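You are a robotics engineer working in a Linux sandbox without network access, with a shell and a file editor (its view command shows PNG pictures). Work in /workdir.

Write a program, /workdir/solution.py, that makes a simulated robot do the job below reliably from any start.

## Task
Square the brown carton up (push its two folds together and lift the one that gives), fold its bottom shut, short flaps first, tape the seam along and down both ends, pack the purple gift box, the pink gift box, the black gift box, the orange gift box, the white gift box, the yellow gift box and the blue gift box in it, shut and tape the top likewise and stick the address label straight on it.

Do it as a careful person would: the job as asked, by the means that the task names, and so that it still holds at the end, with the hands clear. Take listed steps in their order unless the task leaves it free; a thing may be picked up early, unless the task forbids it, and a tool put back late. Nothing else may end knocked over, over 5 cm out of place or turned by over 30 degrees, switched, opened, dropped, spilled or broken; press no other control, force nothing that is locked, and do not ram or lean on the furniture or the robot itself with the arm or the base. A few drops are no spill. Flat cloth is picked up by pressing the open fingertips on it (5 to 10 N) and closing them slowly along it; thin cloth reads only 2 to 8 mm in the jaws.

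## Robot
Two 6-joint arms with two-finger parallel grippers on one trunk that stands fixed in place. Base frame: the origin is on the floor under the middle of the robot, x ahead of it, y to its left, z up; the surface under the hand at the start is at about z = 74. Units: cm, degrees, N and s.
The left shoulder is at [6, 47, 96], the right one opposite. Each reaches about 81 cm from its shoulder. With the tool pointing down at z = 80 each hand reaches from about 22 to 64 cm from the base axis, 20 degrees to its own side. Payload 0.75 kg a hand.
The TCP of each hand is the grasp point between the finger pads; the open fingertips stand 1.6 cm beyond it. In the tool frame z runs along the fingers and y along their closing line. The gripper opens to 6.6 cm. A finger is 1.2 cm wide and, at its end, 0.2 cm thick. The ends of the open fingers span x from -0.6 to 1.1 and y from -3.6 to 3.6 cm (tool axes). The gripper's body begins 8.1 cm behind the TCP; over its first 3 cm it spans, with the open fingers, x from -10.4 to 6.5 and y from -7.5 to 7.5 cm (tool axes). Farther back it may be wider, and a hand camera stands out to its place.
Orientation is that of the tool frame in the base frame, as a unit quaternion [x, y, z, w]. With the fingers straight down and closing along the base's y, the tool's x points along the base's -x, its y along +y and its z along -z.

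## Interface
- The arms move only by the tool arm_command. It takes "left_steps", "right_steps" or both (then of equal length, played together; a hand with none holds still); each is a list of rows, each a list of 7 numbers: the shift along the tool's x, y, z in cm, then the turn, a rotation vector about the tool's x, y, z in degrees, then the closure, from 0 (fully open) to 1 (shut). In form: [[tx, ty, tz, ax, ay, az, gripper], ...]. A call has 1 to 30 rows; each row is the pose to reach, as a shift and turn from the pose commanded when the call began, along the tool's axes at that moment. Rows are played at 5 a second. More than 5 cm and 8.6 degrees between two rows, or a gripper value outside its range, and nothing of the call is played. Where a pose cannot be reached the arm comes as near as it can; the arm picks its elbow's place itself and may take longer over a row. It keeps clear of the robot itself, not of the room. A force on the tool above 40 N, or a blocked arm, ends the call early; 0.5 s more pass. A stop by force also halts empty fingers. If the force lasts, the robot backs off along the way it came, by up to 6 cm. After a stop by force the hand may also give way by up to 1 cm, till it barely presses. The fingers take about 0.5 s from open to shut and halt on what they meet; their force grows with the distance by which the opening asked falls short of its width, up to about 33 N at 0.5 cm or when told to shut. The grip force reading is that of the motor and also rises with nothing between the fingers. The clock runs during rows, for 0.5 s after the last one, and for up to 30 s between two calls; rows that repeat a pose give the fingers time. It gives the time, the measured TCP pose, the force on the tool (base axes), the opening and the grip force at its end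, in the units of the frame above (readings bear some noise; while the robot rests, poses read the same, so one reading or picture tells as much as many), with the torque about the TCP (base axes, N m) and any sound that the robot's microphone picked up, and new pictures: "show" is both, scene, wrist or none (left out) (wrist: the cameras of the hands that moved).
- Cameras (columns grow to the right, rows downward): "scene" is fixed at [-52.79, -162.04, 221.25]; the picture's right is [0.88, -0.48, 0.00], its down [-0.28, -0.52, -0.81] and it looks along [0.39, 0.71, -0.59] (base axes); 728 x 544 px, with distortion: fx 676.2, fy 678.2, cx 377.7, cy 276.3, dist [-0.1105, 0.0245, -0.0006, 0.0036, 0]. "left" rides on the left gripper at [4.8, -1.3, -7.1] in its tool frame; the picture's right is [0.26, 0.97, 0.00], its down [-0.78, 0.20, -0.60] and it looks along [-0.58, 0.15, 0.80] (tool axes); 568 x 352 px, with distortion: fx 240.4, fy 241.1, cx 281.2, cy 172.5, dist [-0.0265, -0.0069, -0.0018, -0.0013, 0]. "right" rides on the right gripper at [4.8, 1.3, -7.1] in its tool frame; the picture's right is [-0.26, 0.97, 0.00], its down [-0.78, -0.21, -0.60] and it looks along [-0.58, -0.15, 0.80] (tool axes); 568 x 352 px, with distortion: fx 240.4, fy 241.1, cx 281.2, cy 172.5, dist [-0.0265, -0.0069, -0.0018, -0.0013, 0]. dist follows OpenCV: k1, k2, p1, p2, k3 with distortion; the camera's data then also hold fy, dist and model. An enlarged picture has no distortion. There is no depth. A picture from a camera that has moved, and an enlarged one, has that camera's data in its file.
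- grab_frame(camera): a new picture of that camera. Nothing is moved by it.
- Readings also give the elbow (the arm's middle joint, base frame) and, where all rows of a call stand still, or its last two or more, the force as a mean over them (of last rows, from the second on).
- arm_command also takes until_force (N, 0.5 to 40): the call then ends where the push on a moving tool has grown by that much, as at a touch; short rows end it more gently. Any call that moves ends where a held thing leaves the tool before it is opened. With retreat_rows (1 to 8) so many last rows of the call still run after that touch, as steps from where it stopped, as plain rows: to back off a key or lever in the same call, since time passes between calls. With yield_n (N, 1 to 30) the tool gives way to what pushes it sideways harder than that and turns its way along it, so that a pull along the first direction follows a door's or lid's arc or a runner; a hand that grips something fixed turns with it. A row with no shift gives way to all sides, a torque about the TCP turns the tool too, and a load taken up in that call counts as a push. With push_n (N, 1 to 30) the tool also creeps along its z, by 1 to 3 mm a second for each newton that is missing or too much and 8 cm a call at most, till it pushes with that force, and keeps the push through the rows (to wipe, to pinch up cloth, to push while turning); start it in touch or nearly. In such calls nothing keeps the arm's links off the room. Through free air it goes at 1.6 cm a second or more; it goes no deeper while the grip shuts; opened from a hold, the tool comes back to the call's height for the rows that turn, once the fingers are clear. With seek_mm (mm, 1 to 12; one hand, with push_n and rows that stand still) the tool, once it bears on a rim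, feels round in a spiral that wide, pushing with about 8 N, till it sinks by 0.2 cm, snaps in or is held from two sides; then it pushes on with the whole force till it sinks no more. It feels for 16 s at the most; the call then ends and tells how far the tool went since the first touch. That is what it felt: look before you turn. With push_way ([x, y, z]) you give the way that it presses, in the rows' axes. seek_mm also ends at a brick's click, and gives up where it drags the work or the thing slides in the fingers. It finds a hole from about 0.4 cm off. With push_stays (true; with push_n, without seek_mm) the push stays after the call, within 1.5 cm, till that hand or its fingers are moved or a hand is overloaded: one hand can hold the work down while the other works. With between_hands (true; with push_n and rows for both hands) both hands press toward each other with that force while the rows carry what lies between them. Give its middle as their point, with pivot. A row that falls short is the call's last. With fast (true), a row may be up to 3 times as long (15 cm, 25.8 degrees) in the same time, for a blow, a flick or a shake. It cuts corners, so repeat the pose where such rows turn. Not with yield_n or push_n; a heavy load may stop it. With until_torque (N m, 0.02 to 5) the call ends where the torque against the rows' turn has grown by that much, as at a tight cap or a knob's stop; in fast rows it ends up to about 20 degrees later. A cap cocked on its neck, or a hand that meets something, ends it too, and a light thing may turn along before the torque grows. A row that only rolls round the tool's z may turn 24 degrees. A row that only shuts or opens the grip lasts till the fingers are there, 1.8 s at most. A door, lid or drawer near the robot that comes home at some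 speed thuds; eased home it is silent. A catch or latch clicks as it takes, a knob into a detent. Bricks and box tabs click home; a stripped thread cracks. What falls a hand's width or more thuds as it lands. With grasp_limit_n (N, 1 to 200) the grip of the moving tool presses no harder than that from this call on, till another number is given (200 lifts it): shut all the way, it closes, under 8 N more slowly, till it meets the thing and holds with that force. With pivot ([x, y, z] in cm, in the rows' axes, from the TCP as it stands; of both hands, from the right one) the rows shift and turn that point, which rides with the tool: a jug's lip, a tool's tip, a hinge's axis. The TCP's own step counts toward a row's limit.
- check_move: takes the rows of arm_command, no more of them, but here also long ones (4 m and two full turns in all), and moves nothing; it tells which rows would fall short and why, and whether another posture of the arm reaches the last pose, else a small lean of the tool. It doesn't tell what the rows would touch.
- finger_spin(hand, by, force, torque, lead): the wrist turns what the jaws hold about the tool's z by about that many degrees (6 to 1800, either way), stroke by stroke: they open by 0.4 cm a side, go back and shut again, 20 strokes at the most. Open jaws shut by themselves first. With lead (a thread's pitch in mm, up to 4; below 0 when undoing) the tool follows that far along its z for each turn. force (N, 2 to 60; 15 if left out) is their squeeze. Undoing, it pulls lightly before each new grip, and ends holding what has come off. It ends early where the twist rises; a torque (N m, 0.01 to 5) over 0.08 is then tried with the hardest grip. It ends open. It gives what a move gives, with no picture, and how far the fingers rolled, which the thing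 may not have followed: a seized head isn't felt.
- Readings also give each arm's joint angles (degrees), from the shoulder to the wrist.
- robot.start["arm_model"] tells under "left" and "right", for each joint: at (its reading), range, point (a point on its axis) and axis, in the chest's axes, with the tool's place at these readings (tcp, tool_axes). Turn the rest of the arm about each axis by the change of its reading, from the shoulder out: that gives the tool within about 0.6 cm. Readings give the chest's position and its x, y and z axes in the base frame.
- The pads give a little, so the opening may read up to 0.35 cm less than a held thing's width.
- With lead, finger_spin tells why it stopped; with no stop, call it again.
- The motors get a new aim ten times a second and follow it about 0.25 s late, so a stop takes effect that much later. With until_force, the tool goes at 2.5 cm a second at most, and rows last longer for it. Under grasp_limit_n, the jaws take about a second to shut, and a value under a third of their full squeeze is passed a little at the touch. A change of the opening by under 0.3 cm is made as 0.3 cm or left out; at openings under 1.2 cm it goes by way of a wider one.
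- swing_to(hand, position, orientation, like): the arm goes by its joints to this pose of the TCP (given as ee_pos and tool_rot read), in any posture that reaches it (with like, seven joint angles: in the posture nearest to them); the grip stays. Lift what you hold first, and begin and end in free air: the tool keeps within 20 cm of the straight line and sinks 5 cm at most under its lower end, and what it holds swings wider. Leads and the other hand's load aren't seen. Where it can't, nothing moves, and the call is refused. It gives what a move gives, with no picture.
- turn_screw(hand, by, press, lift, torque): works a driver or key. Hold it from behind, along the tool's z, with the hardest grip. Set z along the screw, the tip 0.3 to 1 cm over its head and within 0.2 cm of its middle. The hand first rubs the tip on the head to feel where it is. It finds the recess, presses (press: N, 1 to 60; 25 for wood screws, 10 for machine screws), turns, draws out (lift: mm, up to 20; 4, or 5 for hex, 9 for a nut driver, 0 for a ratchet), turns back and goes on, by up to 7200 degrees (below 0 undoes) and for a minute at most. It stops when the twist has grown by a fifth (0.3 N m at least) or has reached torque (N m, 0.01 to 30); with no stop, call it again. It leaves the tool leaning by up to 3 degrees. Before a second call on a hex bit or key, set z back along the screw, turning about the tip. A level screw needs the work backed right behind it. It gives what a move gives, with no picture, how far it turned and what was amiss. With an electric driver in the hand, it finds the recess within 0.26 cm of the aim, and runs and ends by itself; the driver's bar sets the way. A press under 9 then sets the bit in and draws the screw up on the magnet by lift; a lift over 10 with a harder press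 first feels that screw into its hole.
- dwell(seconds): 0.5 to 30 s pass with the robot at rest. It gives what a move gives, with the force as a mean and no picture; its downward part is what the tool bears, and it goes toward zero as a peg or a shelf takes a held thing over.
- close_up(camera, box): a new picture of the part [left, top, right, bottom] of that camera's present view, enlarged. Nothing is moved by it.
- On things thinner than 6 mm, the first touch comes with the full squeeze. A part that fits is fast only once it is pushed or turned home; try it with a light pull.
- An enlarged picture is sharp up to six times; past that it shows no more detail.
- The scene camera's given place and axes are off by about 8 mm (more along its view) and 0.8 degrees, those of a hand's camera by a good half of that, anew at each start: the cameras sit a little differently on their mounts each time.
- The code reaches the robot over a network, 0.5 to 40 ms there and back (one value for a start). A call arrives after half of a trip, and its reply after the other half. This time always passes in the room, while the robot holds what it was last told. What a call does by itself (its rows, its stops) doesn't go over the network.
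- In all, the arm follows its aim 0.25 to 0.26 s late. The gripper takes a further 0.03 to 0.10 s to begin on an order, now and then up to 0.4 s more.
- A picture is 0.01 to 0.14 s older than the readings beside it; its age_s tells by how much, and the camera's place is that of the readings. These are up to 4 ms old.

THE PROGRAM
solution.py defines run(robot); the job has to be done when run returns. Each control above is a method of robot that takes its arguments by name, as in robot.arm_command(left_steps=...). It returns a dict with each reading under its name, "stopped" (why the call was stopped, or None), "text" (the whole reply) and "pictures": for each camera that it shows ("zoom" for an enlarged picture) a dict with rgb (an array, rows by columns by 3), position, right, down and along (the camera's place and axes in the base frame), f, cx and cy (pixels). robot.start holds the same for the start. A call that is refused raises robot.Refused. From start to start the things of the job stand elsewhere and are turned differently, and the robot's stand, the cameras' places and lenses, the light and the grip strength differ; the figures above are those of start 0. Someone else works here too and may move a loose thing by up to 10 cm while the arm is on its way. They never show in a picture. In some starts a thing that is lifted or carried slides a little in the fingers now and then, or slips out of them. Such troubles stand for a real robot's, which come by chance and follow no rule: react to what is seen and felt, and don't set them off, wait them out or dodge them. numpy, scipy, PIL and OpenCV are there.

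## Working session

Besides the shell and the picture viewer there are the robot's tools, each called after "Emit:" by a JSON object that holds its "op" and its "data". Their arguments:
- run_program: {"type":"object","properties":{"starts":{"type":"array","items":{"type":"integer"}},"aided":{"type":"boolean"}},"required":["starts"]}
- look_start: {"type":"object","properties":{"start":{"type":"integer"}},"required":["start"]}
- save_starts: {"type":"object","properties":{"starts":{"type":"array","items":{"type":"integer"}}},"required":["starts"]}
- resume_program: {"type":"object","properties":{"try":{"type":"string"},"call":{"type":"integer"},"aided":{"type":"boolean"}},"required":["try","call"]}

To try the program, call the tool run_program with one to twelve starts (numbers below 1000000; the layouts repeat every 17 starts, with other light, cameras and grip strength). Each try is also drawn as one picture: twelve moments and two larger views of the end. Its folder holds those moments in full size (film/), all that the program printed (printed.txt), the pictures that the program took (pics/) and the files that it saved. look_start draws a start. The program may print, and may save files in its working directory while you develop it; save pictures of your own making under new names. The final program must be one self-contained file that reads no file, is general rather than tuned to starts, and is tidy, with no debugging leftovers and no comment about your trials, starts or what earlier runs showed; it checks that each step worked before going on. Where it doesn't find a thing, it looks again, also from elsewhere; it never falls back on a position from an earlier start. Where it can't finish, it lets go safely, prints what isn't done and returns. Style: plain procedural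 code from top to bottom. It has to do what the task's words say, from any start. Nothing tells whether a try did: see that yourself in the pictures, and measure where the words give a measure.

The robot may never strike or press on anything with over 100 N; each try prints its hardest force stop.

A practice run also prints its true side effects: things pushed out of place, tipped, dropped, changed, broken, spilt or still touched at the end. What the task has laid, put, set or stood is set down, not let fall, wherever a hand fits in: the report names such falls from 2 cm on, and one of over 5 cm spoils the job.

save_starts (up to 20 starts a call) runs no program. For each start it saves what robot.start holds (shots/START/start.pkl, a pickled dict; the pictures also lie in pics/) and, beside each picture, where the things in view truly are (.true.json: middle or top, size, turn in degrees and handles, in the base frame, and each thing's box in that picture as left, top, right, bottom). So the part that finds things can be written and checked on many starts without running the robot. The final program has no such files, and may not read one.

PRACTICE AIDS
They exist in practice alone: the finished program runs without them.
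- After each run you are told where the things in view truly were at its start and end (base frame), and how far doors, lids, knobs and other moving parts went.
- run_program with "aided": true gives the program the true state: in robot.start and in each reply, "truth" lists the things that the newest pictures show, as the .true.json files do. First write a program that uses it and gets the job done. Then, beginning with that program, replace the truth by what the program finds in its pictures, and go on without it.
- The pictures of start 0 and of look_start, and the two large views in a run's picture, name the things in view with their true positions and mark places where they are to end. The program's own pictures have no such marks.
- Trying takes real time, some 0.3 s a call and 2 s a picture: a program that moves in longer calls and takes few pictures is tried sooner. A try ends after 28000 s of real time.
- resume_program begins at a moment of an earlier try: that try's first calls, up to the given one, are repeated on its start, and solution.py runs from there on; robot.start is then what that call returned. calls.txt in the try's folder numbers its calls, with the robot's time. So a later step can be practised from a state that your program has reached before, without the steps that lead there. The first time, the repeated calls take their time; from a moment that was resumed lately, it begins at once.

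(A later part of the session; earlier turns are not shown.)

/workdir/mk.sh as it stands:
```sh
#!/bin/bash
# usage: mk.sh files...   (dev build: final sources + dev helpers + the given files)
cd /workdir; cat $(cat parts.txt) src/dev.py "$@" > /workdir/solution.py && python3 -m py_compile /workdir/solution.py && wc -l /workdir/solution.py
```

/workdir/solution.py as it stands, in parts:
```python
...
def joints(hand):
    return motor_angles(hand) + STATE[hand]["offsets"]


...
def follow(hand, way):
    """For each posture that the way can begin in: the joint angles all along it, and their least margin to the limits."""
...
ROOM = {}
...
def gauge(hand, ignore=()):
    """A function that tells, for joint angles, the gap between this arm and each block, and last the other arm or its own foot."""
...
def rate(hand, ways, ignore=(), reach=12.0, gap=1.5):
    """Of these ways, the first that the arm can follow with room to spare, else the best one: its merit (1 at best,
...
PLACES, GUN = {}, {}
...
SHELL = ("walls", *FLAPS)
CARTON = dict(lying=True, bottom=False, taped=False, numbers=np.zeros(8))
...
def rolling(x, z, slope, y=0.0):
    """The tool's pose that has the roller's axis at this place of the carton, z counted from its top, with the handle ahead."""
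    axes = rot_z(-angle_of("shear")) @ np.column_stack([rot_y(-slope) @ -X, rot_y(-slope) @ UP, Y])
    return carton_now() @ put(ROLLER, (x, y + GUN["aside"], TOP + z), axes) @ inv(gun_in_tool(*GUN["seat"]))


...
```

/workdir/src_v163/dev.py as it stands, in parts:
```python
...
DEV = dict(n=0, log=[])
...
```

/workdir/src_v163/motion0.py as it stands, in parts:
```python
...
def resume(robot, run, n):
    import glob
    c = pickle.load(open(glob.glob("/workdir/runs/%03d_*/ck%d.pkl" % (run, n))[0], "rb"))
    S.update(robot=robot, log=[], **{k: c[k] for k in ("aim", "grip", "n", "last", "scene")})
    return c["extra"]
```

```bash
cd /workdir && sed -n '470,510p' runs/164_start433/calls.txt | cut -c1-220; cat w/x3.py; cat src/dev.py; cat w/all.py
```

```text
470 776.9 s swing_to
471 778.6 s swing_to
472 778.7 s grab_frame
473 778.8 s close_up
474 781.1 s arm_command
475 783.0 s swing_to
476 783.1 s grab_frame
477 783.2 s close_up
478 785.4 s arm_command
479 787.1 s arm_command
480 791.4 s arm_command
481 793.5 s arm_command
482 795.3 s arm_command
483 795.3 s grab_frame
484 795.5 s close_up
485 796.1 s grab_frame
486 797.5 s arm_command
487 798.8 s arm_command
488 800.9 s swing_to
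489 800.9 s grab_frame
490 801.1 s close_up
491 802.8 s swing_to
492 803.9 s swing_to
493 805.0 s swing_to
494 806.3 s arm_command
495 811.1 s arm_command
496 812.6 s arm_command
497 814.0 s arm_command
498 814.0 s grab_frame
499 814.2 s close_up
500 817.1 s swing_to
501 819.5 s swing_to

def trial(robot):
    whole(robot, 148, 252)


import pickle, os, glob, copy
from PIL import Image
np.set_printoptions(precision=2, suppress=True, linewidth=200)
DEV = dict(n=0, log=[])
_call = call

def call(name, **arguments):
    reply = _call(name, **arguments)
    DEV["n"] += 1
    if reply.get("stopped") and name != "arm_command": print(DEV["n"], name, "stopped", reply["stopped"])
    if reply.get("truth"): DEV["truth"] = reply["truth"]
    return reply

_move = move
def move(*a, **k):
    ok = _move(*a, **k)
    r = STATE["reply"]
    for h in HANDS:
        if k.get(h) is not None and ok:
            s = STATE[h]
            DEV["log"].append((h, s["q"], posture(h, s["aim"], s["q"])[0], posture(h, at(h), s["q"])[0], s["slack"], r[h + "_wrist_force"], r[h + "_ft_torque"], DEV["n"], s["load"]))
    return ok

def show(h, tag=""):
    r = STATE["reply"]; T = at(h); A = goal(h)
    print(DEV["n"], tag, h[0], "pos", T[:3, 3].round(1), "lag", lag(h).round(1), "rot", rotvec(T[:3, :3] @ A[:3, :3].T).round(1), "F", np.round(r[h + "_wrist_force"]), "w", r[h + "_grip_width"], "q", joints(h).round().astype(int))

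def dproject(p, X):
    d = np.atleast_2d(X) - p["position"]
    z = d @ p["along"]
    x, y = d @ p["right"] / z, d @ p["down"] / z
    return np.column_stack([p["cx"] + p["f"] * x, p["cy"] + p.get("fy", p["f"]) * y])

def snap(cam, name=None, box=None):
    r = call("grab_frame", camera=cam) if box is None else call("close_up", camera=cam, box=[int(b) for b in box])
    p = next(iter(r["pictures"].values()))
    name = "%s%03d" % (name or cam[0], DEV["n"])
    Image.fromarray(p["rgb"]).save(name + ".png")
    pickle.dump(p | {"truth": r.get("truth"), "tools": {h: at(h) for h in HANDS}, "q": {h: motor_angles(h) for h in HANDS}, "w": {h: opening(h) for h in HANDS}, "slack": {h: STATE[h]["slack"] for h in HANDS}}, open(name + ".pkl", "wb"))
    return p

def dzoom(X, radius=25):
    p = DEV.get("scene") or STATE["robot"].start["pictures"]["scene"]
    u, v = dproject(p, X)[0]
    r = radius * p["f"] / np.linalg.norm(X - p["position"])
    return snap("scene", "z", [max(0, u - r * 1.33), max(0, v - r), min(727, u + r * 1.33), min(543, v + r)])

def things():
    t = DEV.get("truth") or STATE["robot"].start["truth"]
    return t["things"] if isinstance(t, dict) else t

def truth(name):
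    return next((x for x in things() if x["name"] == name), None)

def angles(X=None, radius=25):
    snap("scene") if X is None else dzoom(np.asarray(X, float), radius)
    short = lambda s: "".join(w[0] for w in s.replace("brown carton", "").replace("bottom", "B").replace("top", "T").replace("flap", "").replace("wall", "W").replace("red tape", "").split()) or "C"
    print("   ", DEV["n"], "; ".join("%s %s" % (short(x["name"]), "%d" % x["now"] if "now" in x else (x.get("centre", x.get("top")), x.get("yaw"), x.get("tilt"))) for x in sorted(things(), key=lambda x: x["name"]) if "carton" in x["name"] or "tape" in x["name"]))

_view_of = view_of
def view_of(picture, hand=None):
    v = _view_of(picture, hand)
    name = "%s%03d" % (hand[0] if hand else "S" if "dist" in picture and np.any(picture["dist"]) else "z", DEV["n"])
    if "robot" in STATE and DEV.get("save", True):
        pickle.dump(picture | {"truth": DEV.get("truth"), "q": {h: motor_angles(h) for h in HANDS}, "w": {h: opening(h) for h in HANDS}, "cal": calib()}, open(name + ".pkl", "wb"))
        Image.fromarray(picture["rgb"]).save(name + ".png")
    v["file"] = name
    return v

def calib():
    return copy.deepcopy(dict(mount=MOUNT, shoulder=SHOULDER, offsets={h: STATE[h]["offsets"] for h in HANDS}, places=PLACES, room=ROOM, carton=CARTON, gun=GUN, held={h: STATE[h]["held"] for h in HANDS}))

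def versus():
    """Found places against the truth."""
    T = {t["name"]: t for t in things()}; out = []
    for n, p in PLACES.items():
        t = next((t for k, t in T.items() if "yaw" in t and "centre" in t and (k == "brown carton" if n == "carton" else n + " gift" in k if n in GIFTS else k.endswith(n))), None)
        if t: out.append("%s %.1f %.1f %.0f" % (n[:3], p[0] - t["centre"][0], p[1] - t["centre"][1], wrap(p[2] - t["yaw"], 90 if n in GIFTS else 360)))
    print("   vs truth:", "; ".join(out))

def checkpoint(**extra):
    keep = {k: v for k, v in STATE.items() if k != "robot"}
    keep["reply"] = {k: v for k, v in keep["reply"].items() if k != "pictures"}
    pickle.dump(dict(state=keep, n=DEV["n"], truth=DEV.get("truth"), scene=DEV.get("scene") or STATE["robot"].start["pictures"]["scene"], extra=extra, cal=calib()), open("ck%d.pkl" % DEV["n"], "wb"))
    print("CHECKPOINT", DEV["n"])

def resume(robot, run, n):
    c = pickle.load(open("/workdir/runs/%03d_start%s/ck%d.pkl" % (run, DEV.get("start") or os.getcwd().split("start")[-1], n), "rb"))
    if "state" in c: STATE.update(c["state"])
    else:
        STATE["reply"] = c["last"]
        for h in HANDS: STATE[h] = dict(q=c["q"][h], grip=c["grip"][h], load=None, slack=c["slack"][h], goal=c["goal"][h], aim=c["aim"][h])
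    STATE["robot"] = robot
    for h in HANDS: STATE[h].setdefault("busy", False); STATE[h].setdefault("gift", None)
    if "cal" in c:
        for d, k in ((MOUNT, "mount"), (SHOULDER, "shoulder"), (PLACES, "places"), (ROOM, "room"), (CARTON, "carton"), (GUN, "gun")): d.update(c["cal"].get(k, {}))
    DEV.update(n=c["n"], scene=c["scene"], truth=c.get("truth"))
    return c["extra"]

def run(robot):
    try:
        trial(robot)
    except (Trouble, robot.Refused) as e:
        import traceback; print("TROUBLE", DEV["n"], e, [f.name for f in traceback.extract_tb(e.__traceback__)][2:]); checkpoint(); snap("scene"); clear_away()
    pickle.dump(DEV["log"], open("log.pkl", "wb"))
    print(" " * 2500)

def state(tag=""):
    """The carton as believed, against the truth."""
    print(tag, "believed", CARTON["numbers"].round(1))
    angles(carton_now()[:3, 3], 28)

def start_or_resume(robot, run=None, n=None):
    if run: return resume(robot, run, n)
    begin(robot); mount_cameras(); furnish()
    STATE["scene"] = view_of(robot.start["pictures"]["scene"])
    survey(); GUN['home'] = PLACES['gun']; checkpoint()

if False:
    _roll = roll
    def roll(*places):
        for p in (places if DEV.get("slow") else [None]):
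            _roll(*([p] if p else places)); C = inv(carton_now()); K0 = gun_in_tool(*GUN["seat"])
            print("  ", DEV["n"], "cmd", np.round(p or places[-1], 1), "read", (apply(C @ at("right") @ K0, ROLLER) - TOP * UP).round(1), "w", opening("right"), "left lag", (C[:3, :3] @ lag("left")).round(1))

def gifts_truth(names=GIFTS):
    C = inv(carton_now()); out = []
    for n in names:
        t = truth(n + " gift box")
        if t: out.append("%s %s y%d t%d" % (n[:3], apply(C, t["centre"]).round(1), wrap(t["yaw"] - CARTON["numbers"][2], 90), t.get("tilt", 0)))
    t = truth("brown carton inside")
    print("   in C:", "; ".join(out), t and (apply(C, t["top"]).round(1), t["yaw"]))


NAMES = "lay_ready square stand_up crease_short_flaps fold_long_flaps tape_shut tip_over stand_up pack_all fold_top_flaps tape_shut stick_label".split()
def whole(robot, run=None, n=None, last=99):
    first = (start_or_resume(robot, run, n) or {}).get("step", 0)
    if not run and robot.start.get('truth'): versus()
    for k, step in list(enumerate(NAMES))[first:last]:
        DEV["step"] = step
        globals()[step]()
        print("==", k, step, "t=%d" % STATE["reply"]["time_s"], end=" "); checkpoint(step=k + 1)
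    if last == 99: clear_away()
    print("ALL DONE")

def trial(robot):
    whole(robot)
```

```bash
cd /workdir && cat src/room.py; cat src/flaps.py
```

```text
# ---------------------------------------------------------------- keeping clear

ROOM = {}
BERTH = 3.0


def prism(T, outline, low, high):
    """A convex solid: the corners of its lower and upper face, anticlockwise. Over eight corners a face, it counts as round."""
    outline = np.asarray(outline, float)
    return np.array([apply(T, np.column_stack([outline, np.full(len(outline), z)])) for z in (low, high)])


def block(T, low, high):
    return prism(T, [(low[0], low[1]), (high[0], low[1]), (high[0], high[1]), (low[0], high[1])], low[2], high[2])


def drum(T, centre, radius, low, high, corners=32):
    angles = np.linspace(0, 2 * np.pi, corners, endpoint=False)
    return prism(T, np.column_stack([np.cos(angles), np.sin(angles)]) * radius + centre[:2], low, high)


def stand_solids(margin=0.0):
    return [block(np.eye(4), (-24, -61, 77), (17.6 + margin, 61, 83.8 + margin)), block(np.eye(4), (-24, -7, 70), (-8, 7, 165))]


def fence_off_neighbour(edge=-62.0):
    ROOM["neighbour"] = [block(np.eye(4), (20, -120, 60), (100, edge - 4, 92)), block(np.eye(4), (55, -120, 60), (100, edge, 112))]


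def furnish():
    """The robot's stand, the table, the walls and the next workplace, as blocks that the arms keep out of."""
    here = np.eye(4)
    ROOM.update(table=[block(here, (10, -120, 60), (100, 90, TABLE))], stand=stand_solids(1.5),
                room=[block(here, (85, -120, 60), (100, 90, 200)), block(here, (-40, 64, 60), (100, 90, 200))])
    fence_off_neighbour()


def hand_balls(hand):
    """Balls that cover the hand, in the tool's frame: a centre and a radius each."""
    half = opening(hand) / 2
    fingers_ = [(0.25 + edge * (0.25 + 0.18 * back), side * (half + 0.1 + 0.17 * back), 1.6 - back, 0.3 + 0.19 * back)
                for side in (1, -1) for edge in (1, -1) for back in (0.25, 1.2, 2.3, 3.6, 5.0, 6.6)]
    rail = [(0, y, -8.8, 2.4) for y in (-5.6, -2.8, 0, 2.8, 5.6)]
    return np.array(fingers_ + rail + [(4.8, -1.3 * SIDE[hand], -8.2, 2.5), (-8.5, 0, -12, 3.4), (-4.5, 0, -12.3, 3),
                                       (0, 0, -13, 3.8), (0, 0, -19, 4)])


def balls_along(first, last, count, radius):
    return np.column_stack([np.linspace(first, last, count), np.full(count, radius)])


def arm_balls(hand, q):
    """Balls that cover the hand, what it holds and the arm, in the base frame; the last five are the arm's foot."""
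    elbow, wrist, T = arm_frames(hand, q)
    balls = np.vstack([hand_balls(hand), STATE[hand]["held"]])
    knee = SHOULDER[hand] + rot_z(-SIDE[hand] * q[0]) @ rot_y(q[1]) @ UP * 30
    return np.vstack([np.column_stack([apply(T, balls[:, :3]), balls[:, 3]]), balls_along(wrist, elbow, 7, 4.5)[1:],
                      balls_along(knee, SHOULDER[hand], 7, 4.0)[:6], balls_along(SHOULDER[hand], SHOULDER[hand] - 8 * UP, 2, 8.5)])


def other(hand):
    return HANDS[hand == "left"]


def ruler(blocks):
    """A function that tells the gaps between each of these blocks and some balls."""
    blocks = np.array(blocks)
    edges = np.stack([blocks[:, 0, 1], blocks[:, 0, 3], blocks[:, 1, 0]], 1) - blocks[:, :1, 0]
    centres, sizes = blocks.mean((1, 2)), np.linalg.norm(edges, axis=2)
    axes = (edges / sizes[..., None]).transpose(0, 2, 1)

    def gaps(balls):
        beyond = np.abs((balls[:, :3] - centres[:, None]) @ axes) - sizes[:, None] / 2
        return np.linalg.norm(beyond.clip(0), axis=2) + beyond.max(2).clip(max=0) - balls[:, 3]

    return gaps


def blocks_but(ignore):
    return [solid for name, solids in ROOM.items() if name not in ignore for solid in solids]


def gauge(hand, ignore=()):
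    """A function that tells, for joint angles, the gap between this arm and each block, and last the other arm or its own foot."""
    outside, beside = ruler(blocks_but(ignore)), arm_balls(hand, joints(hand))[-2:]
    if other(hand) not in ignore:
        beside = np.vstack([beside, arm_balls(other(hand), joints(other(hand))) + (0, 0, 0, 1)])

    def gaps(q):
        balls = arm_balls(hand, q)[:-5]
        apart = np.linalg.norm(balls[:, None, :3] - beside[:, :3], axis=2) - balls[:, 3:] - beside[:, 3]
        return np.append(outside(balls).min(1), apart.min())

    return gaps


def sweep(a, b):
    """About how far the hand goes between two postures, in cm."""
    return np.abs(b - a) @ vec(0.9, 0.9, 0.7, 0.35, 0.35, 0.2)


def lever(hand, q):
    """How far out from the line between the finger pads the hand's load hangs."""
    axes, load = arm_frames(hand, q)[2][:3, :3], STATE[hand]["load"]
    return 0.0 if load is None else abs(np.cross(axes @ load[0], UP) @ axes[:, 1])


def stops_between(hand, first, last, count):
    """Postures scattered about the way between two others, those that make the shortest detour first."""
    chance = np.random.default_rng(count)
    stops, ends = [], [arm_frames(hand, q)[2] for q in (first, last)]
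    for t, wide in zip(chance.uniform(-0.2, 1.2, count).clip(0, 1), chance.uniform(0.2, 1.3, count)):
        between, T = first + t * (last - first), shifted(blend(*ends, t), wide * (12 * UP + 10 * chance.normal(size=3)))
        stops += [between + wide * chance.normal(size=6) * (25, 30, 30, 30, 30, 25), posture(hand, T, between)[0]]
    stops = [q for q in stops if (q > JOINT_LOW + 12).all() and (q < JOINT_HIGH - 4).all() and abs(q[4]) > 10 and 25 < q[2] < 150]
    return sorted(stops, key=lambda q: sweep(first, q) + sweep(q, last))


def route(hand, first, last):
    """Postures by which the arm gets from one to the other without touching anything or letting a load swing in the fingers.
    Chains of stops grow from both ends till two of them meet."""
    room = gauge(hand)
    gaps = lambda q: np.append(room(q), BERTH + 5 - lever(hand, q))
    free = lambda a, b: all((gaps(q) >= need).all() for q in np.linspace(a, b, 3 + int(sweep(a, b) / 2.5)))
    for berth, count in ((BERTH, 700), (1.5, 2000)):
        need, trees = np.minimum(berth, np.minimum(gaps(first), gaps(last)) - 0.3), ([[first]], [[last]])
        if free(first, last):
            return [last]
        for stop in (q for q in stops_between(hand, first, last, count) if (gaps(q) >= need + berth / 3).all()):
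            nearest = [tree[:1] + sorted(tree[1:], key=lambda chain: sweep(chain[-1], stop) + 8 * len(chain))[:5] for tree in trees]
            ahead, behind = (next((chain + [stop] for chain in chains if free(chain[-1], stop)), None) for chains in nearest)
            if ahead and behind:
                return ahead[1:] + behind[-2::-1]
            for tree, chain in zip(trees, (ahead, behind)):
                tree += [chain] if chain else []
    raise Trouble("the %s arm has no free way" % hand)


def glide(hand, first, last):
    """Swings between two postures; in parts where the tool would stray far from the straight line, or the robot finds no way."""
    postures = np.linspace(first, last, 13)
    path = np.array([arm_frames(hand, q)[2][:3, 3] for q in postures])
    stray = np.linalg.norm(path - np.linspace(path[0], path[-1], 13), axis=1).max()
    if stray < 14 and path[:, 2].min() > path[[0, -1], 2].min() - 3:
        try:
            return swing(hand, last) or halt([hand])
        except STATE["robot"].Refused:
            if sweep(first, last) < 15:
                return move(**{hand: [arm_frames(hand, q)[2] for q in postures[3::3]]})
    middle = next((postures[k] for k in (6, 5, 7, 4, 8) if abs(postures[k, 4]) > 10), postures[6])
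    return glide(hand, first, middle) and glide(hand, middle, last)


def travel(hand, q):
    """Takes the arm through free air to these joint angles. If it meets something, it rises and plans its way anew."""
    for attempt in range(3):
        stops = [joints(hand)] + route(hand, joints(hand), q)
        if all(glide(hand, first, last) for first, last in zip(stops, stops[1:])):
            return
        if "force" in STATE["stop"] or "blocked" in STATE["stop"]:
            if attempt or posture(hand, shifted(at(hand), 5 * UP), joints(hand))[1] < 0:
                break
            move(**{hand: shifted(at(hand), 5 * UP)}, cm=1.0)
    raise Trouble("the %s arm met something on its way" % hand)


def rate(hand, ways, ignore=(), reach=12.0, gap=1.5):
    """Of these ways, the first that the arm can follow with room to spare, else the best one: its merit (1 at best,
    below 0 if it cannot be followed), its number, the way itself and the posture that it begins in."""
    gaps, best = gauge(hand, ignore), (-9.0, None, None, None)
    for number, way in enumerate(ways):
        for postures, margin in follow(hand, way):
            if margin > -2.8 and margin / reach > best[0]:
                merit = min(margin / reach, min(gaps(q).min() for q in postures) / gap, 1.0)
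                best = max(best, (merit - sweep(joints(hand), postures[0]) / 5000, number, way, postures[0]), key=lambda item: item[0])
        if best[0] > 0.93:
            break
    return best


def choose(hand, ways, ignore=(), reach=12.0, gap=1.5):
    merit, _, way, q = rate(hand, ways, ignore, reach, gap)
    if merit < -0.3:
        raise Trouble("the %s hand cannot get there" % hand)
    return way, q


def set_out(hand, ways, ignore=(), reach=12.0, gap=1.5):
    """Chooses one of the ways and takes the arm to its first pose."""
    way, q = choose(hand, ways, ignore, reach, gap)
    travel(hand, q)
    return way


def set_out_both(ways, ignore=(), reach=12.0, gap=1.5):
    """Chooses a way for each hand, so that the two can be played together, and takes the arms to their first poses."""
    rated = [sorted((rate(hand, [way], (*ignore, other(hand)), reach, gap) for way in ways[hand]), key=lambda item: -round(item[0], 1))[:8]
             for hand in HANDS]
    bodies = [[np.array([arm_balls(hand, posture(hand, T, item[3])[0]) for T in item[2]]) for item in items if item[0] > -0.3]
              for hand, items in zip(HANDS, rated)]
    best = -0.3, None
    for left, a in zip(rated[0], bodies[0]):
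        for right, b in zip(rated[1], bodies[1]):
            apart = np.linalg.norm(a[:, :, None, :3] - b[:, None, :, :3], axis=3) - a[:, :, None, 3] - b[:, None, :, 3]
            merit = min(left[0], right[0], apart.min() / 1.5)
            best = (merit, (left, right)) if merit > best[0] + 0.08 else best
    if best[1] is None:
        raise Trouble("the hands cannot get there together")
    for hand, item in zip(HANDS, best[1]):
        travel(hand, item[3])
    return [item[2] for item in best[1]]


def facing(hand, place, along, roll=0.0):
    """Tool axes with the fingers this way and the camera toward the shoulder, then rolled."""
    outward = unit((np.asarray(place) - SHOULDER[hand]) * (1, 1, 0))
    return tool_axes(along, np.cross(UP, outward)) @ rot_z(roll)


# ---------------------------------------------------------------- flaps

def on_flap(flap, angles, radii, along=0.0, side=1):
    """Places for a fingertip beside a flap at these angles: outside it (side 1) or inside (-1), `along` the carton's x or y."""
    H = carton_now() @ hinge_of(flap, angle_of("shear"))[0]
    along *= np.cross(FLAPS[flap], UP).sum()
    return [apply(H, rot_x(-angle) @ (along, -0.5 * side, radius)) for angle, radius in np.broadcast(angles, radii)]


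def inward(flap):
    return carton_now()[:3, :3] @ FLAPS[flap]


def short_way(flap, rolls, last, along=0.0):
    """A shut hand folds a short flap, and on into the carton; on the way it turns from the first roll to the second."""
    angles, way = np.linspace(min(angle_of(flap), 0) - 20, last, 20), []
    for angle, place in zip(angles, on_flap(flap, angles, np.interp(angles, (20, 80), (7.0, 6.0)), along)):
        axes = tool_axes(-UP, rot_z(np.interp(angle, (35, 100), rolls)) @ inward(flap))
        way.append(put(TIP, place, turn(np.cross(inward(flap), UP), np.interp(angle, (0, 90, 165), (30, 20, -12))) @ axes))
    return [shifted(way[0], 2 * UP - 2 * inward(flap))] + way


def back_out(way, flap):
    """The way back from a folded short flap."""
    return way[11:][::-1] + [shifted(way[11], 7 * UP - 2 * inward(flap))]


def crease_short_flaps():
    """Folds both short flaps so far in that they stay shut."""
    for attempt in range(3):
        for hand in HANDS:
            fingers(hand, 1.0)
        ways = lambda hand, along: [short_way(hand + "hand", rolls, 170, along) for rolls in ((0, -58), (-180, -122))]
        along = max((0, -1, -2, -4), key=lambda along: min(rate("right", ways("right", along), (*SHELL, "left"))[0], 0.5))
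        left, right = set_out_both({hand: ways(hand, along) for hand in HANDS}, SHELL)
        move(left[1:], right[1:], cm=1.0)
        call("dwell", seconds=6)
        move(back_out(left, "lefthand"), back_out(right, "righthand"))
        expect(lefthand=92, righthand=92, shear=0)
        inspect(lefthand=(0, 110), righthand=(0, 110))
        if min(angle_of("lefthand"), angle_of("righthand")) > 84:
            return
    raise Trouble("the short flaps would not stay down")


def long_ways(flap, last=110):
    """A shut hand folds a long flap from outside, and ends bearing on it."""
    angles = np.linspace(min(angle_of(flap), 0) - 20, last, 16)
    ways = [[put(TIP, place, tool_axes(lean(rot_z(slant) @ inward(flap), slope), flip * np.cross(inward(flap), UP)))
             for place in on_flap(flap, angles, 6.0, -2.5)]
            for slope, slant in ((36, 0), (44, 0), (44, 15), (44, 30), (52, 30)) for flip in (1, -1)]
    return [[shifted(way[0], 2 * UP - inward(flap))] + way for way in ways]


def holding_ways(first, along):
    """The open left hand brings the far flap down with one finger; the other one lands on the near flap."""
    ways = []
    for slope, slant, flip in [(slope, slant, flip) for slope in (48, 56) for slant in (38, 50) for flip in (1, -1)]:
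        way_in = rot_z(slant) @ inward("far")
        across = np.cross(way_in, UP)
        way = [put(TIP, place + 3.45 * across, tool_axes(lean(way_in, slope), flip * across))
               for place in on_flap("far", np.linspace(first, 95, 8), 6.6, along)]
        ways.append([shifted(way[0], 3 * UP - 2 * way_in)] + way + [shifted(way[-1], -1.6 * UP)])
    return ways


def hold_both():
    """While the right hand keeps the near flap down, the left one takes over both long flaps. Tells if they stay down."""
    tip, outward = apply(goal("right"), TIP), -inward("near")
    flatter = put(TIP, (*tip[:2], carton_now()[2, 3] + HALF[2] - 0.7), turn(np.cross(UP, outward), 18) @ goal("right")[:3, :3])
    move(shifted(goal("left"), 10 * UP - 5 * inward("far")), flatter)
    expect(near=90, far=45)
    fingers("left", 0.0)
    move(left=set_out("left", holding_ways(25, 8.5) + holding_ways(25, 7.0), SHELL, gap=0.5)[1:], cm=1.0)
    expect(far=90)
    move(right=shifted(goal("right"), 10 * UP + 8 * outward))
    glance(look("right"), near=(34, 94))
    if angle_of("near") <= 70:
        glance(peek("right", apply(carton_now(), (0, 0, TOP)), -65, 35), near=(34, 94))
    STATE["left"]["busy"] = angle_of("near") > 70
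    if STATE["left"]["busy"]:
        expect(near=90)
    else:
        move(left=shifted(goal("left"), 10 * UP - 5 * inward("far")))
        inspect(6.0, near=(0, 90), far=(0, 90))
    return STATE["left"]["busy"]


def fold_long_flaps():
    """Folds both long flaps at once, so that the light carton stays where it is."""
    for attempt in range(3):
        for hand in HANDS:
            fingers(hand, 1.0)
        left, right = set_out_both(dict(left=long_ways("far"), right=long_ways("near")), SHELL, gap=0.8)
        move(left[1:], right[1:], cm=1.0)
        if hold_both():
            return
    raise Trouble("the long flaps would not stay down")


def fold_short_top_flaps():
    """Creases the right short flap; the left one lies on the gift boxes and has to be held. Gives the left hand's pose over it."""
    for hand in HANDS:
        fingers(hand, 1.0)
    ignore = ("walls", "lefthand", "righthand")
    lefts = [short_way("lefthand", (roll, roll), 96, 4.0) for roll in (45, 65, -160, 20, -135)]
    rights = [short_way("righthand", (roll, roll), 170, along) for along in (3.0, 0.0, -3.0) for roll in (58, -58, 122, 40)]
    in_line = rate("right", rights[:8], (*ignore, "left"), gap=0.8)[0] > 0.4
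    left, right = set_out_both(dict(left=lefts, right=rights[:8] if in_line else rights), ignore, gap=0.8)
    move(left[1:], right[1:], cm=1.0)
    call("dwell", seconds=10)
    move(right=back_out(right, "righthand"))
    clamp = put(TIP, apply(left[-1], TIP), turn(inward("lefthand") + 0.5 * inward("near"), -16) @ left[-1][:3, :3])
    move(left=[clamp, shifted(clamp, -2.2 * UP)], cm=0.7)
    expect(lefthand=98, righthand=96)
    return shifted(clamp, 12 * UP - 4 * inward("lefthand"))


def fold_top_flaps():
    """Folds the short flaps, then the near long one, which keeps them down, and last the far one."""
    for attempt in range(3):
        above = fold_short_top_flaps()
        glance(peek("right", apply(carton_now(), (5, 0, TOP)), -65, 35), righthand=(40, 110))
        if angle_of("righthand") > 82:
            way = set_out("right", long_ways("near"), SHELL, gap=0.8)
            if move(right=way[1:], cm=1.0):
                break
            move(right=way[::-1])
        move(left=above)
        inspect(6.0, near=(-70, 60), lefthand=(20, 110), righthand=(20, 110))
    else:
        raise Trouble("the top flaps would not go down")
    expect(near=90)
    move(left=above)
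    move(left=set_out("left", long_ways("far"), SHELL, gap=0.8)[1:], cm=1.0)
    if not hold_both():
        fold_long_flaps()
```

```bash
cd /workdir && cat src/setup.py; cat src/carton.py
```

```text
# ---------------------------------------------------------------- setting the carton up

DIAGONAL = -50.0


def workplace():
    return vec(max(37.0, STATE["edge"] + 8.5), -3.5, DIAGONAL)


def anvil_way(F, along):
    """The left hand, half open, standing on the table behind the left fold."""
    T = F @ put(TIP, (-13.3, along - 0.6, -0.2), tool_axes(lean(X, 27), -Y))
    return [shifted(T, 10 * UP), shifted(T, 2 * UP), T]


def pusher(F, along, flip, x, z, slope=12.0):
    """The open right hand with the inside of its rear finger's tip at this place of the carton's cross-section."""
    return F @ put((0.25, 3.3 * flip, 1.6), (x, along, z), tool_axes(lean(-X, slope), flip * X))


def pusher_way(F, along, flip, first=2.0, push=3.2):
    """The right hand comes down beside the right fold, and carries it on an arc from this angle of the wall to past upright."""
    fold = lambda angle: vec(10.6 + 17 * np.cos(np.radians(angle)), 0.3 + 17 * np.sin(np.radians(angle)))
    x, z = fold(first) + (2.8, -0.2)
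    way = [pusher(F, along, flip, x, z + rise, np.interp(first, (20, 120), (12, 45))) for rise in (8 if first < 8 else 4, 2, 0)]
    for angle in np.linspace(first, 100, 24):
        x, z = fold(angle) + unit((-13.4, 0.3) - fold(angle)) * np.interp(angle, (2, 30, 60, 120), (push, 0.8 * push, 1.6, 1.2))
        way.append(pusher(F, along, flip, x, z, np.interp(angle, (20, 120), (12, 45))))
    return way


def fold_places(F, ignore):
    """Where along the folds the hands have the most room, and how much."""
    options = []
    for along in (0, -2, 2, -4, 4):
        left = rate("left", [anvil_way(F, np.clip(along, -3, 3))], ignore)
        right = rate("right", [pusher_way(F, along, flip) for flip in (1, -1)], ignore)
        options.append((min(left[0], right[0]) - 0.05 * abs(along), along))
    return max(options)


def drag_ways(hand, F, G):
    """A shut hand bears on the flat carton with the back of a finger, and takes it from F to G."""
    ways = []
    for way_in in (SIDE[hand] * X, Y, unit(Y + SIDE[hand] * X)):
        for flip in (1, -1):
            T = put(TIP, (7 - 11 * SIDE[hand], 0, -0.1), tool_axes(lean(way_in, 25), flip * way_in))
            ways.append([shifted(F @ T, 6 * UP)] + [blend(F, G, t) @ T for t in (0, 0.5, 1)] + [shifted(G @ T, 6 * UP)])
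    return ways


def squaring_place():
    """The nearest place for the flat carton where it can be squared and stood up."""
    now, fixed, best = PLACES["carton"], ("carton", "table", *GIFTS, *HANDS), (-99, None)
    rim = [(x, y, z) for x in range(-12, 30, 2) for y in (-13.3, -6.5, 0, 6.5, 13.3) for z in (1, 5)]
    places = [vec(*(now[:2] + shift[:2] + 8.5 * (heading(now[2]) - heading(yaw))[:2]), yaw)
              for shift in disc(7.5, 1.5) for yaw in (now[2], -82, -90)]
    for place in sorted(places, key=lambda place: np.linalg.norm((place - now) / (1, 1, 4))):
        G, cost = flat_pose(*place), 0.2 * far_off(place) + 0.03 * np.linalg.norm((place - now) / (1, 1, 4))
        merit = min(ruler(blocks_but(fixed))(np.column_stack([apply(G, rim), np.zeros(len(rim))])).min() / 2, 0.8)
        if merit - cost > best[0]:
            merit = min(merit, fold_places(G, fixed)[0])
        if merit - cost > best[0]:
            merit = min(merit, rate("left", standing_ways(carton_pose(*place), workplace()), fixed)[0])
        best = max(best, (merit - cost, place), key=lambda item: item[0])
    return best[1]


def make_room(place):
    """Moves the gift boxes that lie where the hands or the carton will have to be, or that the carton would hide."""
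    F, G, W = flat_pose(*PLACES["carton"]), flat_pose(*place), flat_pose(*workplace())
    busy = [block(G, (-22, -6.5, 0), (35, 6.5, 9))]
    busy += [block(W @ pose((0, 0, 0), rot_z(yaw)), (-14.5, -11, 0), (14.5, 11, 9)) for yaw in (0, -40)]
    if far_off(place):
        busy += [block(blend(F, G, t), (-12, -13.5, 0), (29, 13.5, 9)) for t in (0.5, 1)]
    busy.append(block(np.eye(4), (40, -20, TABLE), (80, 16, TABLE + 9)))
    for name in sorted(GIFTS, key=lambda name: -np.hypot(*(PLACES[name] - PLACES["carton"])[:2])):
        if ruler(busy)(vec(*PLACES[name][:2], TABLE + 2, 3.3)[None]).min() < 0:
            move_aside(name, busy)


def far_off(place):
    return np.hypot(*(place - PLACES["carton"])[:2]) > 1.4 or abs(place[2] - PLACES["carton"][2]) > 4


def find_flat():
    F = flat_pose(*PLACES["carton"])
    views = [peek(hand, apply(F, (x, 0, 1)), tilt=10) for hand, x in zip(HANDS, (-8, 25))]
    find_again("left", "carton", views + [zoom(apply(F, (8, 0, 0)), 24)])


def lay_ready():
    """Slides the flat carton to where there is room to square it."""
    find_flat()
    place = squaring_place()
    for attempt in range(3):
        make_room(place)
        if not far_off(place):
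            return
        for hand in HANDS:
            fingers(hand, 1.0)
        F, G = flat_pose(*PLACES["carton"]), flat_pose(*place)
        left, right = set_out_both({hand: drag_ways(hand, F, G) for hand in HANDS}, ("carton", "table"))
        move(left[1:], right[1:], cm=1.0)
        note("carton", place)
        find_flat()


def break_folds(F, along, flip, height, firm):
    """Pushes the flat carton's folds together with this force and lifts the right one a little.
    Gives the rest of the hand's way; None if no fold gave."""
    beside = pusher_way(F, along, flip)[2]
    land("right", shifted(beside, -1.3 * UP))
    rise = np.clip(at("right")[2, 3] - beside[2, 3] + height, -0.7, 0.7)
    move(right=shifted(beside, rise * UP), cm=0.5)
    for push in np.arange(2.0, 5.0, 0.4):
        way = [shifted(T, rise * UP) for T in pusher_way(F, along, flip, push=push)]
        if not move(right=way[3], cm=0.7) or np.hypot(*STATE["reply"]["right_wrist_force"][:2]) > firm:
            break
    pressed = lag("right") @ F[:3, 0]
    if move(right=way[4:12]) and lag("right") @ F[:3, 0] < pressed + 0.3:
        return way[12:]
    move(right=way[10:1:-1])
    move(right=way[0])
    return None


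def press_over(F, way):
    """Carries the right fold on till the walls lean as far as they go, and keeps them so till the creases have yielded."""
    move(right=way)
    for _ in range(12):
        if lag("right")[2] < 1.5 and np.linalg.norm(STATE["reply"]["right_wrist_force"]) < 21:
            move(right=shifted(goal("right"), F[:3, :3] @ (-0.1, 0, -0.55)), cm=0.6)
    call("dwell", seconds=15)
    move(right=[shifted(way[-1], F[:3, :3] @ shift) for shift in ((0, 0, 0), (4, 0, 2), (9, 0, 6), (12, 0, 10))], cm=1.5)


def square():
    """Pushes the carton's two folds together till the right one rises, and so far over that it springs back to square."""
    expect(place=PLACES.pop("carton"), shear=88.0)
    del ROOM["carton"]
    for attempt in range(5):
        F, angle, ignore = flat_pose(*CARTON["numbers"][:3]), max(2.0, 90 - angle_of("shear")), (*SHELL, "table")
        fingers("left", 0.5)
        fingers("right", 0.0)
        along = fold_places(F, (*ignore, *HANDS))[1]
        left = set_out("left", [anvil_way(F, np.clip(along, -3, 3))], (*ignore, "right"), gap=1.0)
        flip = max((1, -1), key=lambda flip: rate("right", [pusher_way(F, along, flip, angle)], (*ignore, "left"), gap=1.0)[0])
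        way = set_out("right", [pusher_way(F, along, flip, angle)], (*ignore, "left"), gap=1.0)
        move(left[1], way[1])
        land("left", left[2])
        if angle < 8:
            way = break_folds(F, along, flip, 0.7 - 0.12 * attempt, 26 + 1.5 * attempt)
        else:
            move(right=way[2:4], cm=0.7)
            way = way[4:]
        if way:
            press_over(F, way)
        move(left=[shifted(goal("left"), F[:3, :3] @ shift) for shift in ((-1.5, 0, 2), (-6, 0, 16))])
        expect(place=(*apply(F, (5, 0, 0))[:2], CARTON["numbers"][2]), shear=0.0)
        inspect(7.0, [dict(CARTON, numbers=numbers) for numbers in varied(CARTON["numbers"], 3, (20, 40, 88))], shear=(-20, 88))
        if angle_of("shear") < 9:
            return
    raise Trouble("the carton would not stay square")


def standing_way(C, S, flip, slant):
    """The left hand takes the upper long flap of the lying carton C and swings it up till it stands at S."""
    G = pose((-4.5, HALF[1], 11.2), tool_axes(rot_y(-slant) @ -UP, flip * Y))
    first = C @ pose(G[:3, 3], rot_x(-12) @ G[:3, :3])
    last = S @ pose(G[:3, 3], rot_x(-11) @ G[:3, :3])
    back = shifted(first, -6 * (C @ G)[:3, 2])
    way = [shifted(back, 6 * UP), back, first]
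    for t in np.linspace(0, 1, 7):
        T, tilts = blend(first, last, t), np.radians(89 * t + vec(0, 4, 8))
        way.append(pose((*T[:2, 3], TABLE + 2 + (17.2 * np.cos(tilts) + (11.5 + S[2, 3] - TABLE) * np.sin(tilts)).max()), T[:3, :3]))
    return way + [shifted(S @ G, -0.3 * UP)]


def standing_ways(C, place):
    return [standing_way(C, upright_pose(*place), flip, slant) for slant in (25, 40, 55, 10) for flip in (1, -1)]


def stand_up():
    """Stands the lying carton up at the workplace, with the flaps that face the robot on top."""
    for attempt in range(4):
        fingers("left", 0.0)
        stand_aside("right", upright_pose(*workplace())[None, :3, 3])
        way = set_out("left", standing_ways(carton_now(), workplace()), SHELL)
        move(left=way[1])
        move(left=way[2], cm=1.5)
        fingers("left", 1.0, 6, grasp_limit_n=200)
        move(left=way[3:], cm=1.5, degrees=4)
        fingers("left", 0.5)
        move(left=shifted(goal("left"), 7 * UP - 4 * goal("left")[:3, 2]))
        before = dict(CARTON)
        CARTON["lying"] = False
        expect(place=workplace())
        inspect(4.0, [before])
        if not CARTON["lying"]:
            return set_straight()
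    raise Trouble("could not stand the carton up")


def set_straight():
    """Takes the standing carton by its near long flap, and draws it to the workplace if it is off."""
    for attempt in range(3):
        off = CARTON["numbers"][:3] - workplace()
        if np.hypot(*off[:2]) < 1.6 and abs(off[2]) < 4:
            return
        C, S = carton_now(), upright_pose(*workplace())
        grips = [hinge_of("near")[0] @ pose((0, 0, 0), rot_x(-angle_of("near"))) @ pose((0, 0, 6.8), tool_axes(lean(X, slant), flip * Y))
                 for slant in (0, 20, -20, 35, -35) for flip in (1, -1)]
        fingers("right", 0.3)
        stand_aside("left", S[None, :3, 3])
        way = set_out("right", [[C @ G @ pose((0, 0, -6))] + [blend(C, S, t) @ G for t in (0, 0.33, 0.66, 1)] for G in grips], SHELL)
        move(right=way[1], cm=1.5)
        fingers("right", 1.0, 5, grasp_limit_n=200)
        move(right=way[2:], cm=1.0, degrees=3)
        fingers("right", 0.5)
        move(right=goal("right") @ pose((0, 0, -7)))
        expect(place=workplace())
        inspect(4.0)


def tipping_way(hand, C, L, flip, swing_):
    """A shut hand presses the back of a finger on an end wall, and rolls the carton from C onto its far wall, at L."""
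    way_in = SIDE[hand] * X
    hold = lambda gap: put((0.25, flip * 0.2, 1.6), vec(0, -5.3, 0.3) - way_in * (HALF[0] + 0.3 + gap),
                           rot_x(swing_) @ tool_axes(lean(way_in, 28), flip * way_in))
    way = [shifted(C @ hold(3), 4 * UP), C @ hold(2), C @ hold(-0.8)]
    for t in np.linspace(0, 1, 10):
        B = blend(C, pose(L[:3, 3], L[:3, :3] @ rot_x(90)), t) @ pose((0, 0, 0), rot_x(-90 * t))
        low = apply(B, [(0, y, z) for y in (-8.9, 8.9) for z in (-13.7, 5.2)])[:, 2].min()
        way.append(shifted(B, (TABLE + 1.5 - low) * UP) @ hold(-0.8))
    return way + [L @ hold(-0.8), L @ hold(2), shifted(L @ hold(3), 8 * UP)]


def tip_over():
    """Rolls the carton between both hands from its open top onto its side, with that top toward the robot."""
    place = vec(workplace()[0] + 4, -3, -90)
    for attempt in range(4):
        C, L = carton_now(), flat_pose(*place, TABLE + HALF[1] + BOARD) @ pose((0, 0, 0), rot_x(-90))
        for hand in HANDS:
            fingers(hand, 1.0)
        ways = {hand: [tipping_way(hand, C, L, flip, swing_) for swing_ in (60, 50) for flip in (1, -1)] for hand in HANDS}
        left, right = set_out_both(ways, SHELL)
        move(left[1], right[1], hold=2)
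        move(left[2], right[2], cm=1.0)
        move(left[3:-3], right[3:-3], cm=2.0, degrees=4)
        move(left[-3:-1], right[-3:-1], cm=1.0)
        move(left[-1], right[-1])
        before = dict(CARTON)
        CARTON.update(lying=True, bottom=True, taped=False)
        expect(place=place, shear=0, **dict.fromkeys(FLAPS, 0))
        inspect(4.0, [before])
        if CARTON["lying"]:
            return
    raise Trouble("could not turn the carton over")


# ---------------------------------------------------------------- the opened carton

# Its frame: x along the seam, toward the right arm; z toward the flaps that are being worked on.
HALF, SHORT_HINGE, FLAP, BOARD = vec(12.15, 8.7, 5.05), 4.7, 8.6, 0.175
TOP = HALF[2] + BOARD
FLAPS = dict(near=Y, far=-Y, lefthand=X, righthand=-X)
SHELL = ("walls", *FLAPS)
CARTON = dict(lying=True, bottom=False, taped=False, numbers=np.zeros(8))


def upright_pose(x, y, yaw):
    return flat_pose(x, y, yaw, TABLE + HALF[2] + (BOARD if CARTON["bottom"] else FLAP))


def carton_pose(x, y, yaw, shear=0.0):
    """The middle of the carton. Lying, it is placed by the wall that it lies on."""
    if CARTON["lying"]:
        return flat_pose(x, y, yaw) @ pose(rot_y(shear) @ UP * HALF[1] + BOARD * UP, rot_x(90))
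    return upright_pose(x, y, yaw)


def carton_now():
    return carton_pose(*CARTON["numbers"][:4])


def in_carton(place, margin=0.0):
    """Tells if the carton stands on its bottom and this place lies within its walls."""
    inside = np.abs(apply(inv(carton_now()), (*place[:2], TABLE))[:2]) < HALF[:2] + margin
    return CARTON["bottom"] and not CARTON["lying"] and inside.all()


def hinge_of(flap, shear=0.0):
    """The frame of a flap's crease in the carton's frame, with y inward; and half its length."""
    inward, skew = FLAPS[flap], rot_z(-shear)
    if inward[1]:
        return pose(-skew @ inward * HALF[1] + HALF[2] * UP, tool_axes(UP, inward)), HALF[0]
    return pose(-inward * HALF[0] + SHORT_HINGE * UP, tool_axes(UP, skew @ inward)), HALF[1]


def carton_parts(x, y, yaw, shear, *angles):
    C, parts = carton_pose(x, y, yaw, shear), dict(walls=[])
    for flap, angle in zip(FLAPS, angles):
        H, half = hinge_of(flap, shear)
        parts[flap] = [block(C @ H @ pose((0, 0, 0), rot_x(-angle)), (0.25 - half, -BOARD, 0), (half - 0.25, BOARD, FLAP))]
        parts["walls"].append(block(C @ H, (-half, -BOARD, -2 * H[2, 3] - FLAP * (not CARTON["bottom"])), (half, BOARD, 0)))
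    if CARTON["bottom"]:
        parts["walls"].append(block(C, -HALF - (0, 0, BOARD), HALF * (1, 1, -1) + (0, 0, 3 * BOARD)))
    return parts


def carton_solids(*numbers):
    return sum(carton_parts(*numbers).values(), [])


def index_of(name):
    return 3 + ("shear", *FLAPS).index(name)


def expect(**changes):
    """Notes what has been done to the carton: its place (x, y, yaw), its shear or the angles of its flaps."""
    numbers = CARTON["numbers"].copy()
    for name, value in changes.items():
        numbers[slice(3) if name == "place" else index_of(name)] = value
    CARTON["numbers"] = numbers
    ROOM.update(carton_parts(*numbers))


def angle_of(flap):
    return CARTON["numbers"][index_of(flap)]


def fit_carton(views, reach, unsure):
    """The carton's numbers as the views show them, and the share of its edges that are met. `unsure` gives ranges of angles."""
    numbers, others = CARTON["numbers"], lying_about() + [block(carton_now(), (-13, -2.4, TOP), (13, 2.4, TOP + 0.2))] * CARTON["taped"]
    turns = np.linspace(-3, 3, 7) * reach ** 0.8 if reach < 10 else np.linspace(-42, 42, 15)
    numbers = search(views, carton_solids, varied(numbers, 2, turns), reach, max(0.6, reach / 9), others)[0]
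    for name, (low, high) in unsure.items():
        index = index_of(name)
        guesses = varied(numbers, index, np.arange(low, high + 1, 4) - numbers[index])
        numbers = search(views, carton_solids, guesses, 1.0 * (name == "shear"), 0.5, others)[0]
    return fit_edges(views, lambda x: carton_solids(*x), numbers, (1, 1, 3, 4, 6, 6, 6, 6), (7, 5, 3, 2), others=others)[::2]


def inspect(reach=3.0, instead=(), **unsure):
    """Looks at the carton with all cameras and notes how it stands: about as expected, or else in one of the other states."""
    states, fits = [dict(CARTON), *instead], []
    for bearing, tilt, further in ((0, 35, reach), (50, 30, 12.0), (-50, 30, 20.0)):
        middle = carton_now()[:3, 3] + 3 * UP
        views = [peek(hand, middle, bearing, tilt, distance=36) for hand in HANDS] + [zoom(middle, 22 + further)]
        for state in states:
            CARTON.update(state)
            fits.append((*fit_carton(views, further, unsure), state))
        numbers, share, state = max(fits, key=lambda fit: fit[1])
        print("inspect", numbers.round(1), [round(fit[1], 2) for fit in fits])
        CARTON.update(dict(state, numbers=numbers) if share > 0.38 else states[0])
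        expect()
        if share > 0.5:
            break
    if share <= 0.38:
        raise Trouble("the carton is not as it should be")
    return views


def glance(view, **unsure):
    """Notes how the carton has shifted, from this view and the scene camera's. Gives both."""
    views = [view, zoom(carton_now()[:3, 3], 26)]
    for reach in (3.0, 12.0):
        numbers, share = fit_carton(views, reach, unsure)
        print("glance", numbers.round(1), round(share, 2))
        if share > 0.35:
            expect(place=numbers[:3], **{name: numbers[index_of(name)] for name in unsure})
            return views
    return inspect(**unsure)
```

```bash
cd /workdir && ./mk.sh w/all.py && cp solution.py w/devsol.py && cp final_v163.py solution.py && cat > w/t433.py <<'EOF'
import sys, os; sys.path.insert(0,'/workdir/w')
import devsol as S
from devsol import *
class R: Refused=Exception
DEV["start"]="433"
begin_ok=resume(R,164,484)
print(CARTON, GUN, PLACES)
print("left q", joints("left"), "right q", joints("right"))
stroke = [rolling(-16, -4.8, 88), rolling(-9.3, -4.8, 88), rolling(-9, 0, 78), rolling(12, 0, 78)]
ways=[[rolling(x, z, 88)] + stroke for x, z in ((-17.5, -1), (-17, -3), (-16, -4.5))]
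gaps=gauge("right",(*SHELL,"left"))
names=[n for n,s in ROOM.items() if n not in (*SHELL,"left") for _ in s]+["self"]
for w in ways:
    print(rate("right",[w],(*SHELL,"left"))[0])
    for postures,margin in follow("right",w):
        g=np.array([gaps(q) for q in postures])
        print("  margin",margin,"gap",g.min(), names[g.min(0).argmin()], g.min(1).argmin(), len(postures))
        print(np.array(postures)[[0,len(postures)//3,-1]].round())
EOF
python3 w/t433.py
```

```text
2837 /workdir/solution.py
{'lying': False, 'bottom': True, 'taped': False, 'numbers': array([ 35.39,  -2.8 , -44.86,  -2.47,  90.  ,  90.  ,  98.  , 103.73])} {'home': array([ 45.33, -33.71,   8.83]), 'aside': 0.0, 'seat': array([145.8 ,   0.85,   1.14,   0.15,  -0.01])} {'easel': array([ 65.89, -21.35,   3.51]), 'feeder': array([ 66.88,  26.36, -71.06])}
left q [47.13 45.95 72.59 61.14 41.11 89.9 ] right q [ 20.45  -9.57 125.53 -26.01  18.53  31.83]
-0.5928399098511575
  margin 25.933197031411893 gap -0.8470264335597664 stand 2 16
[[ 85.  21.  78. -47.  42.  63.]
 [ 76.  14.  96. -53.  28.  69.]
 [ 36.   2. 103.  41.  26. -35.]]
  margin -308.2164616597964 gap -0.8470264335597686 stand 2 16
[[  85.   21.   78.  133.  -42. -117.]
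 [  76.   14.   96.  127.  -28. -111.]
 [  36.    2.  103. -139.  -26.  145.]]
-0.5924196840324064
  margin 25.933197031411893 gap -0.8470264335597664 stand 1 15
[[ 85.  21.  82. -50.  39.  67.]
 [ 74.  11.  97. -46.  26.  63.]
 [ 36.   2. 103.  41.  26. -35.]]
  margin -308.2164616597964 gap -0.8470264335597686 stand 1 15
[[  85.   21.   82.  130.  -39. -113.]
 [  74.   11.   97.  134.  -26. -117.]
 [  36.    2.  103. -139.  -26.  145.]]
-0.5917596314953738
  margin 25.933197031411893 gap -0.8470264335597664 stand 1 15
[[ 84.  20.  85. -53.  36.  70.]
 [ 74.  11.  97. -46.  26.  63.]
 [ 36.   2. 103.  41.  26. -35.]]
  margin -308.2164616597964 gap -0.8470264335597686 stand 1 15
[[  84.   20.   85.  127.  -36. -110.]
 [  74.   11.   97.  134.  -26. -117.]
 [  36.    2.  103. -139.  -26.  145.]]
```

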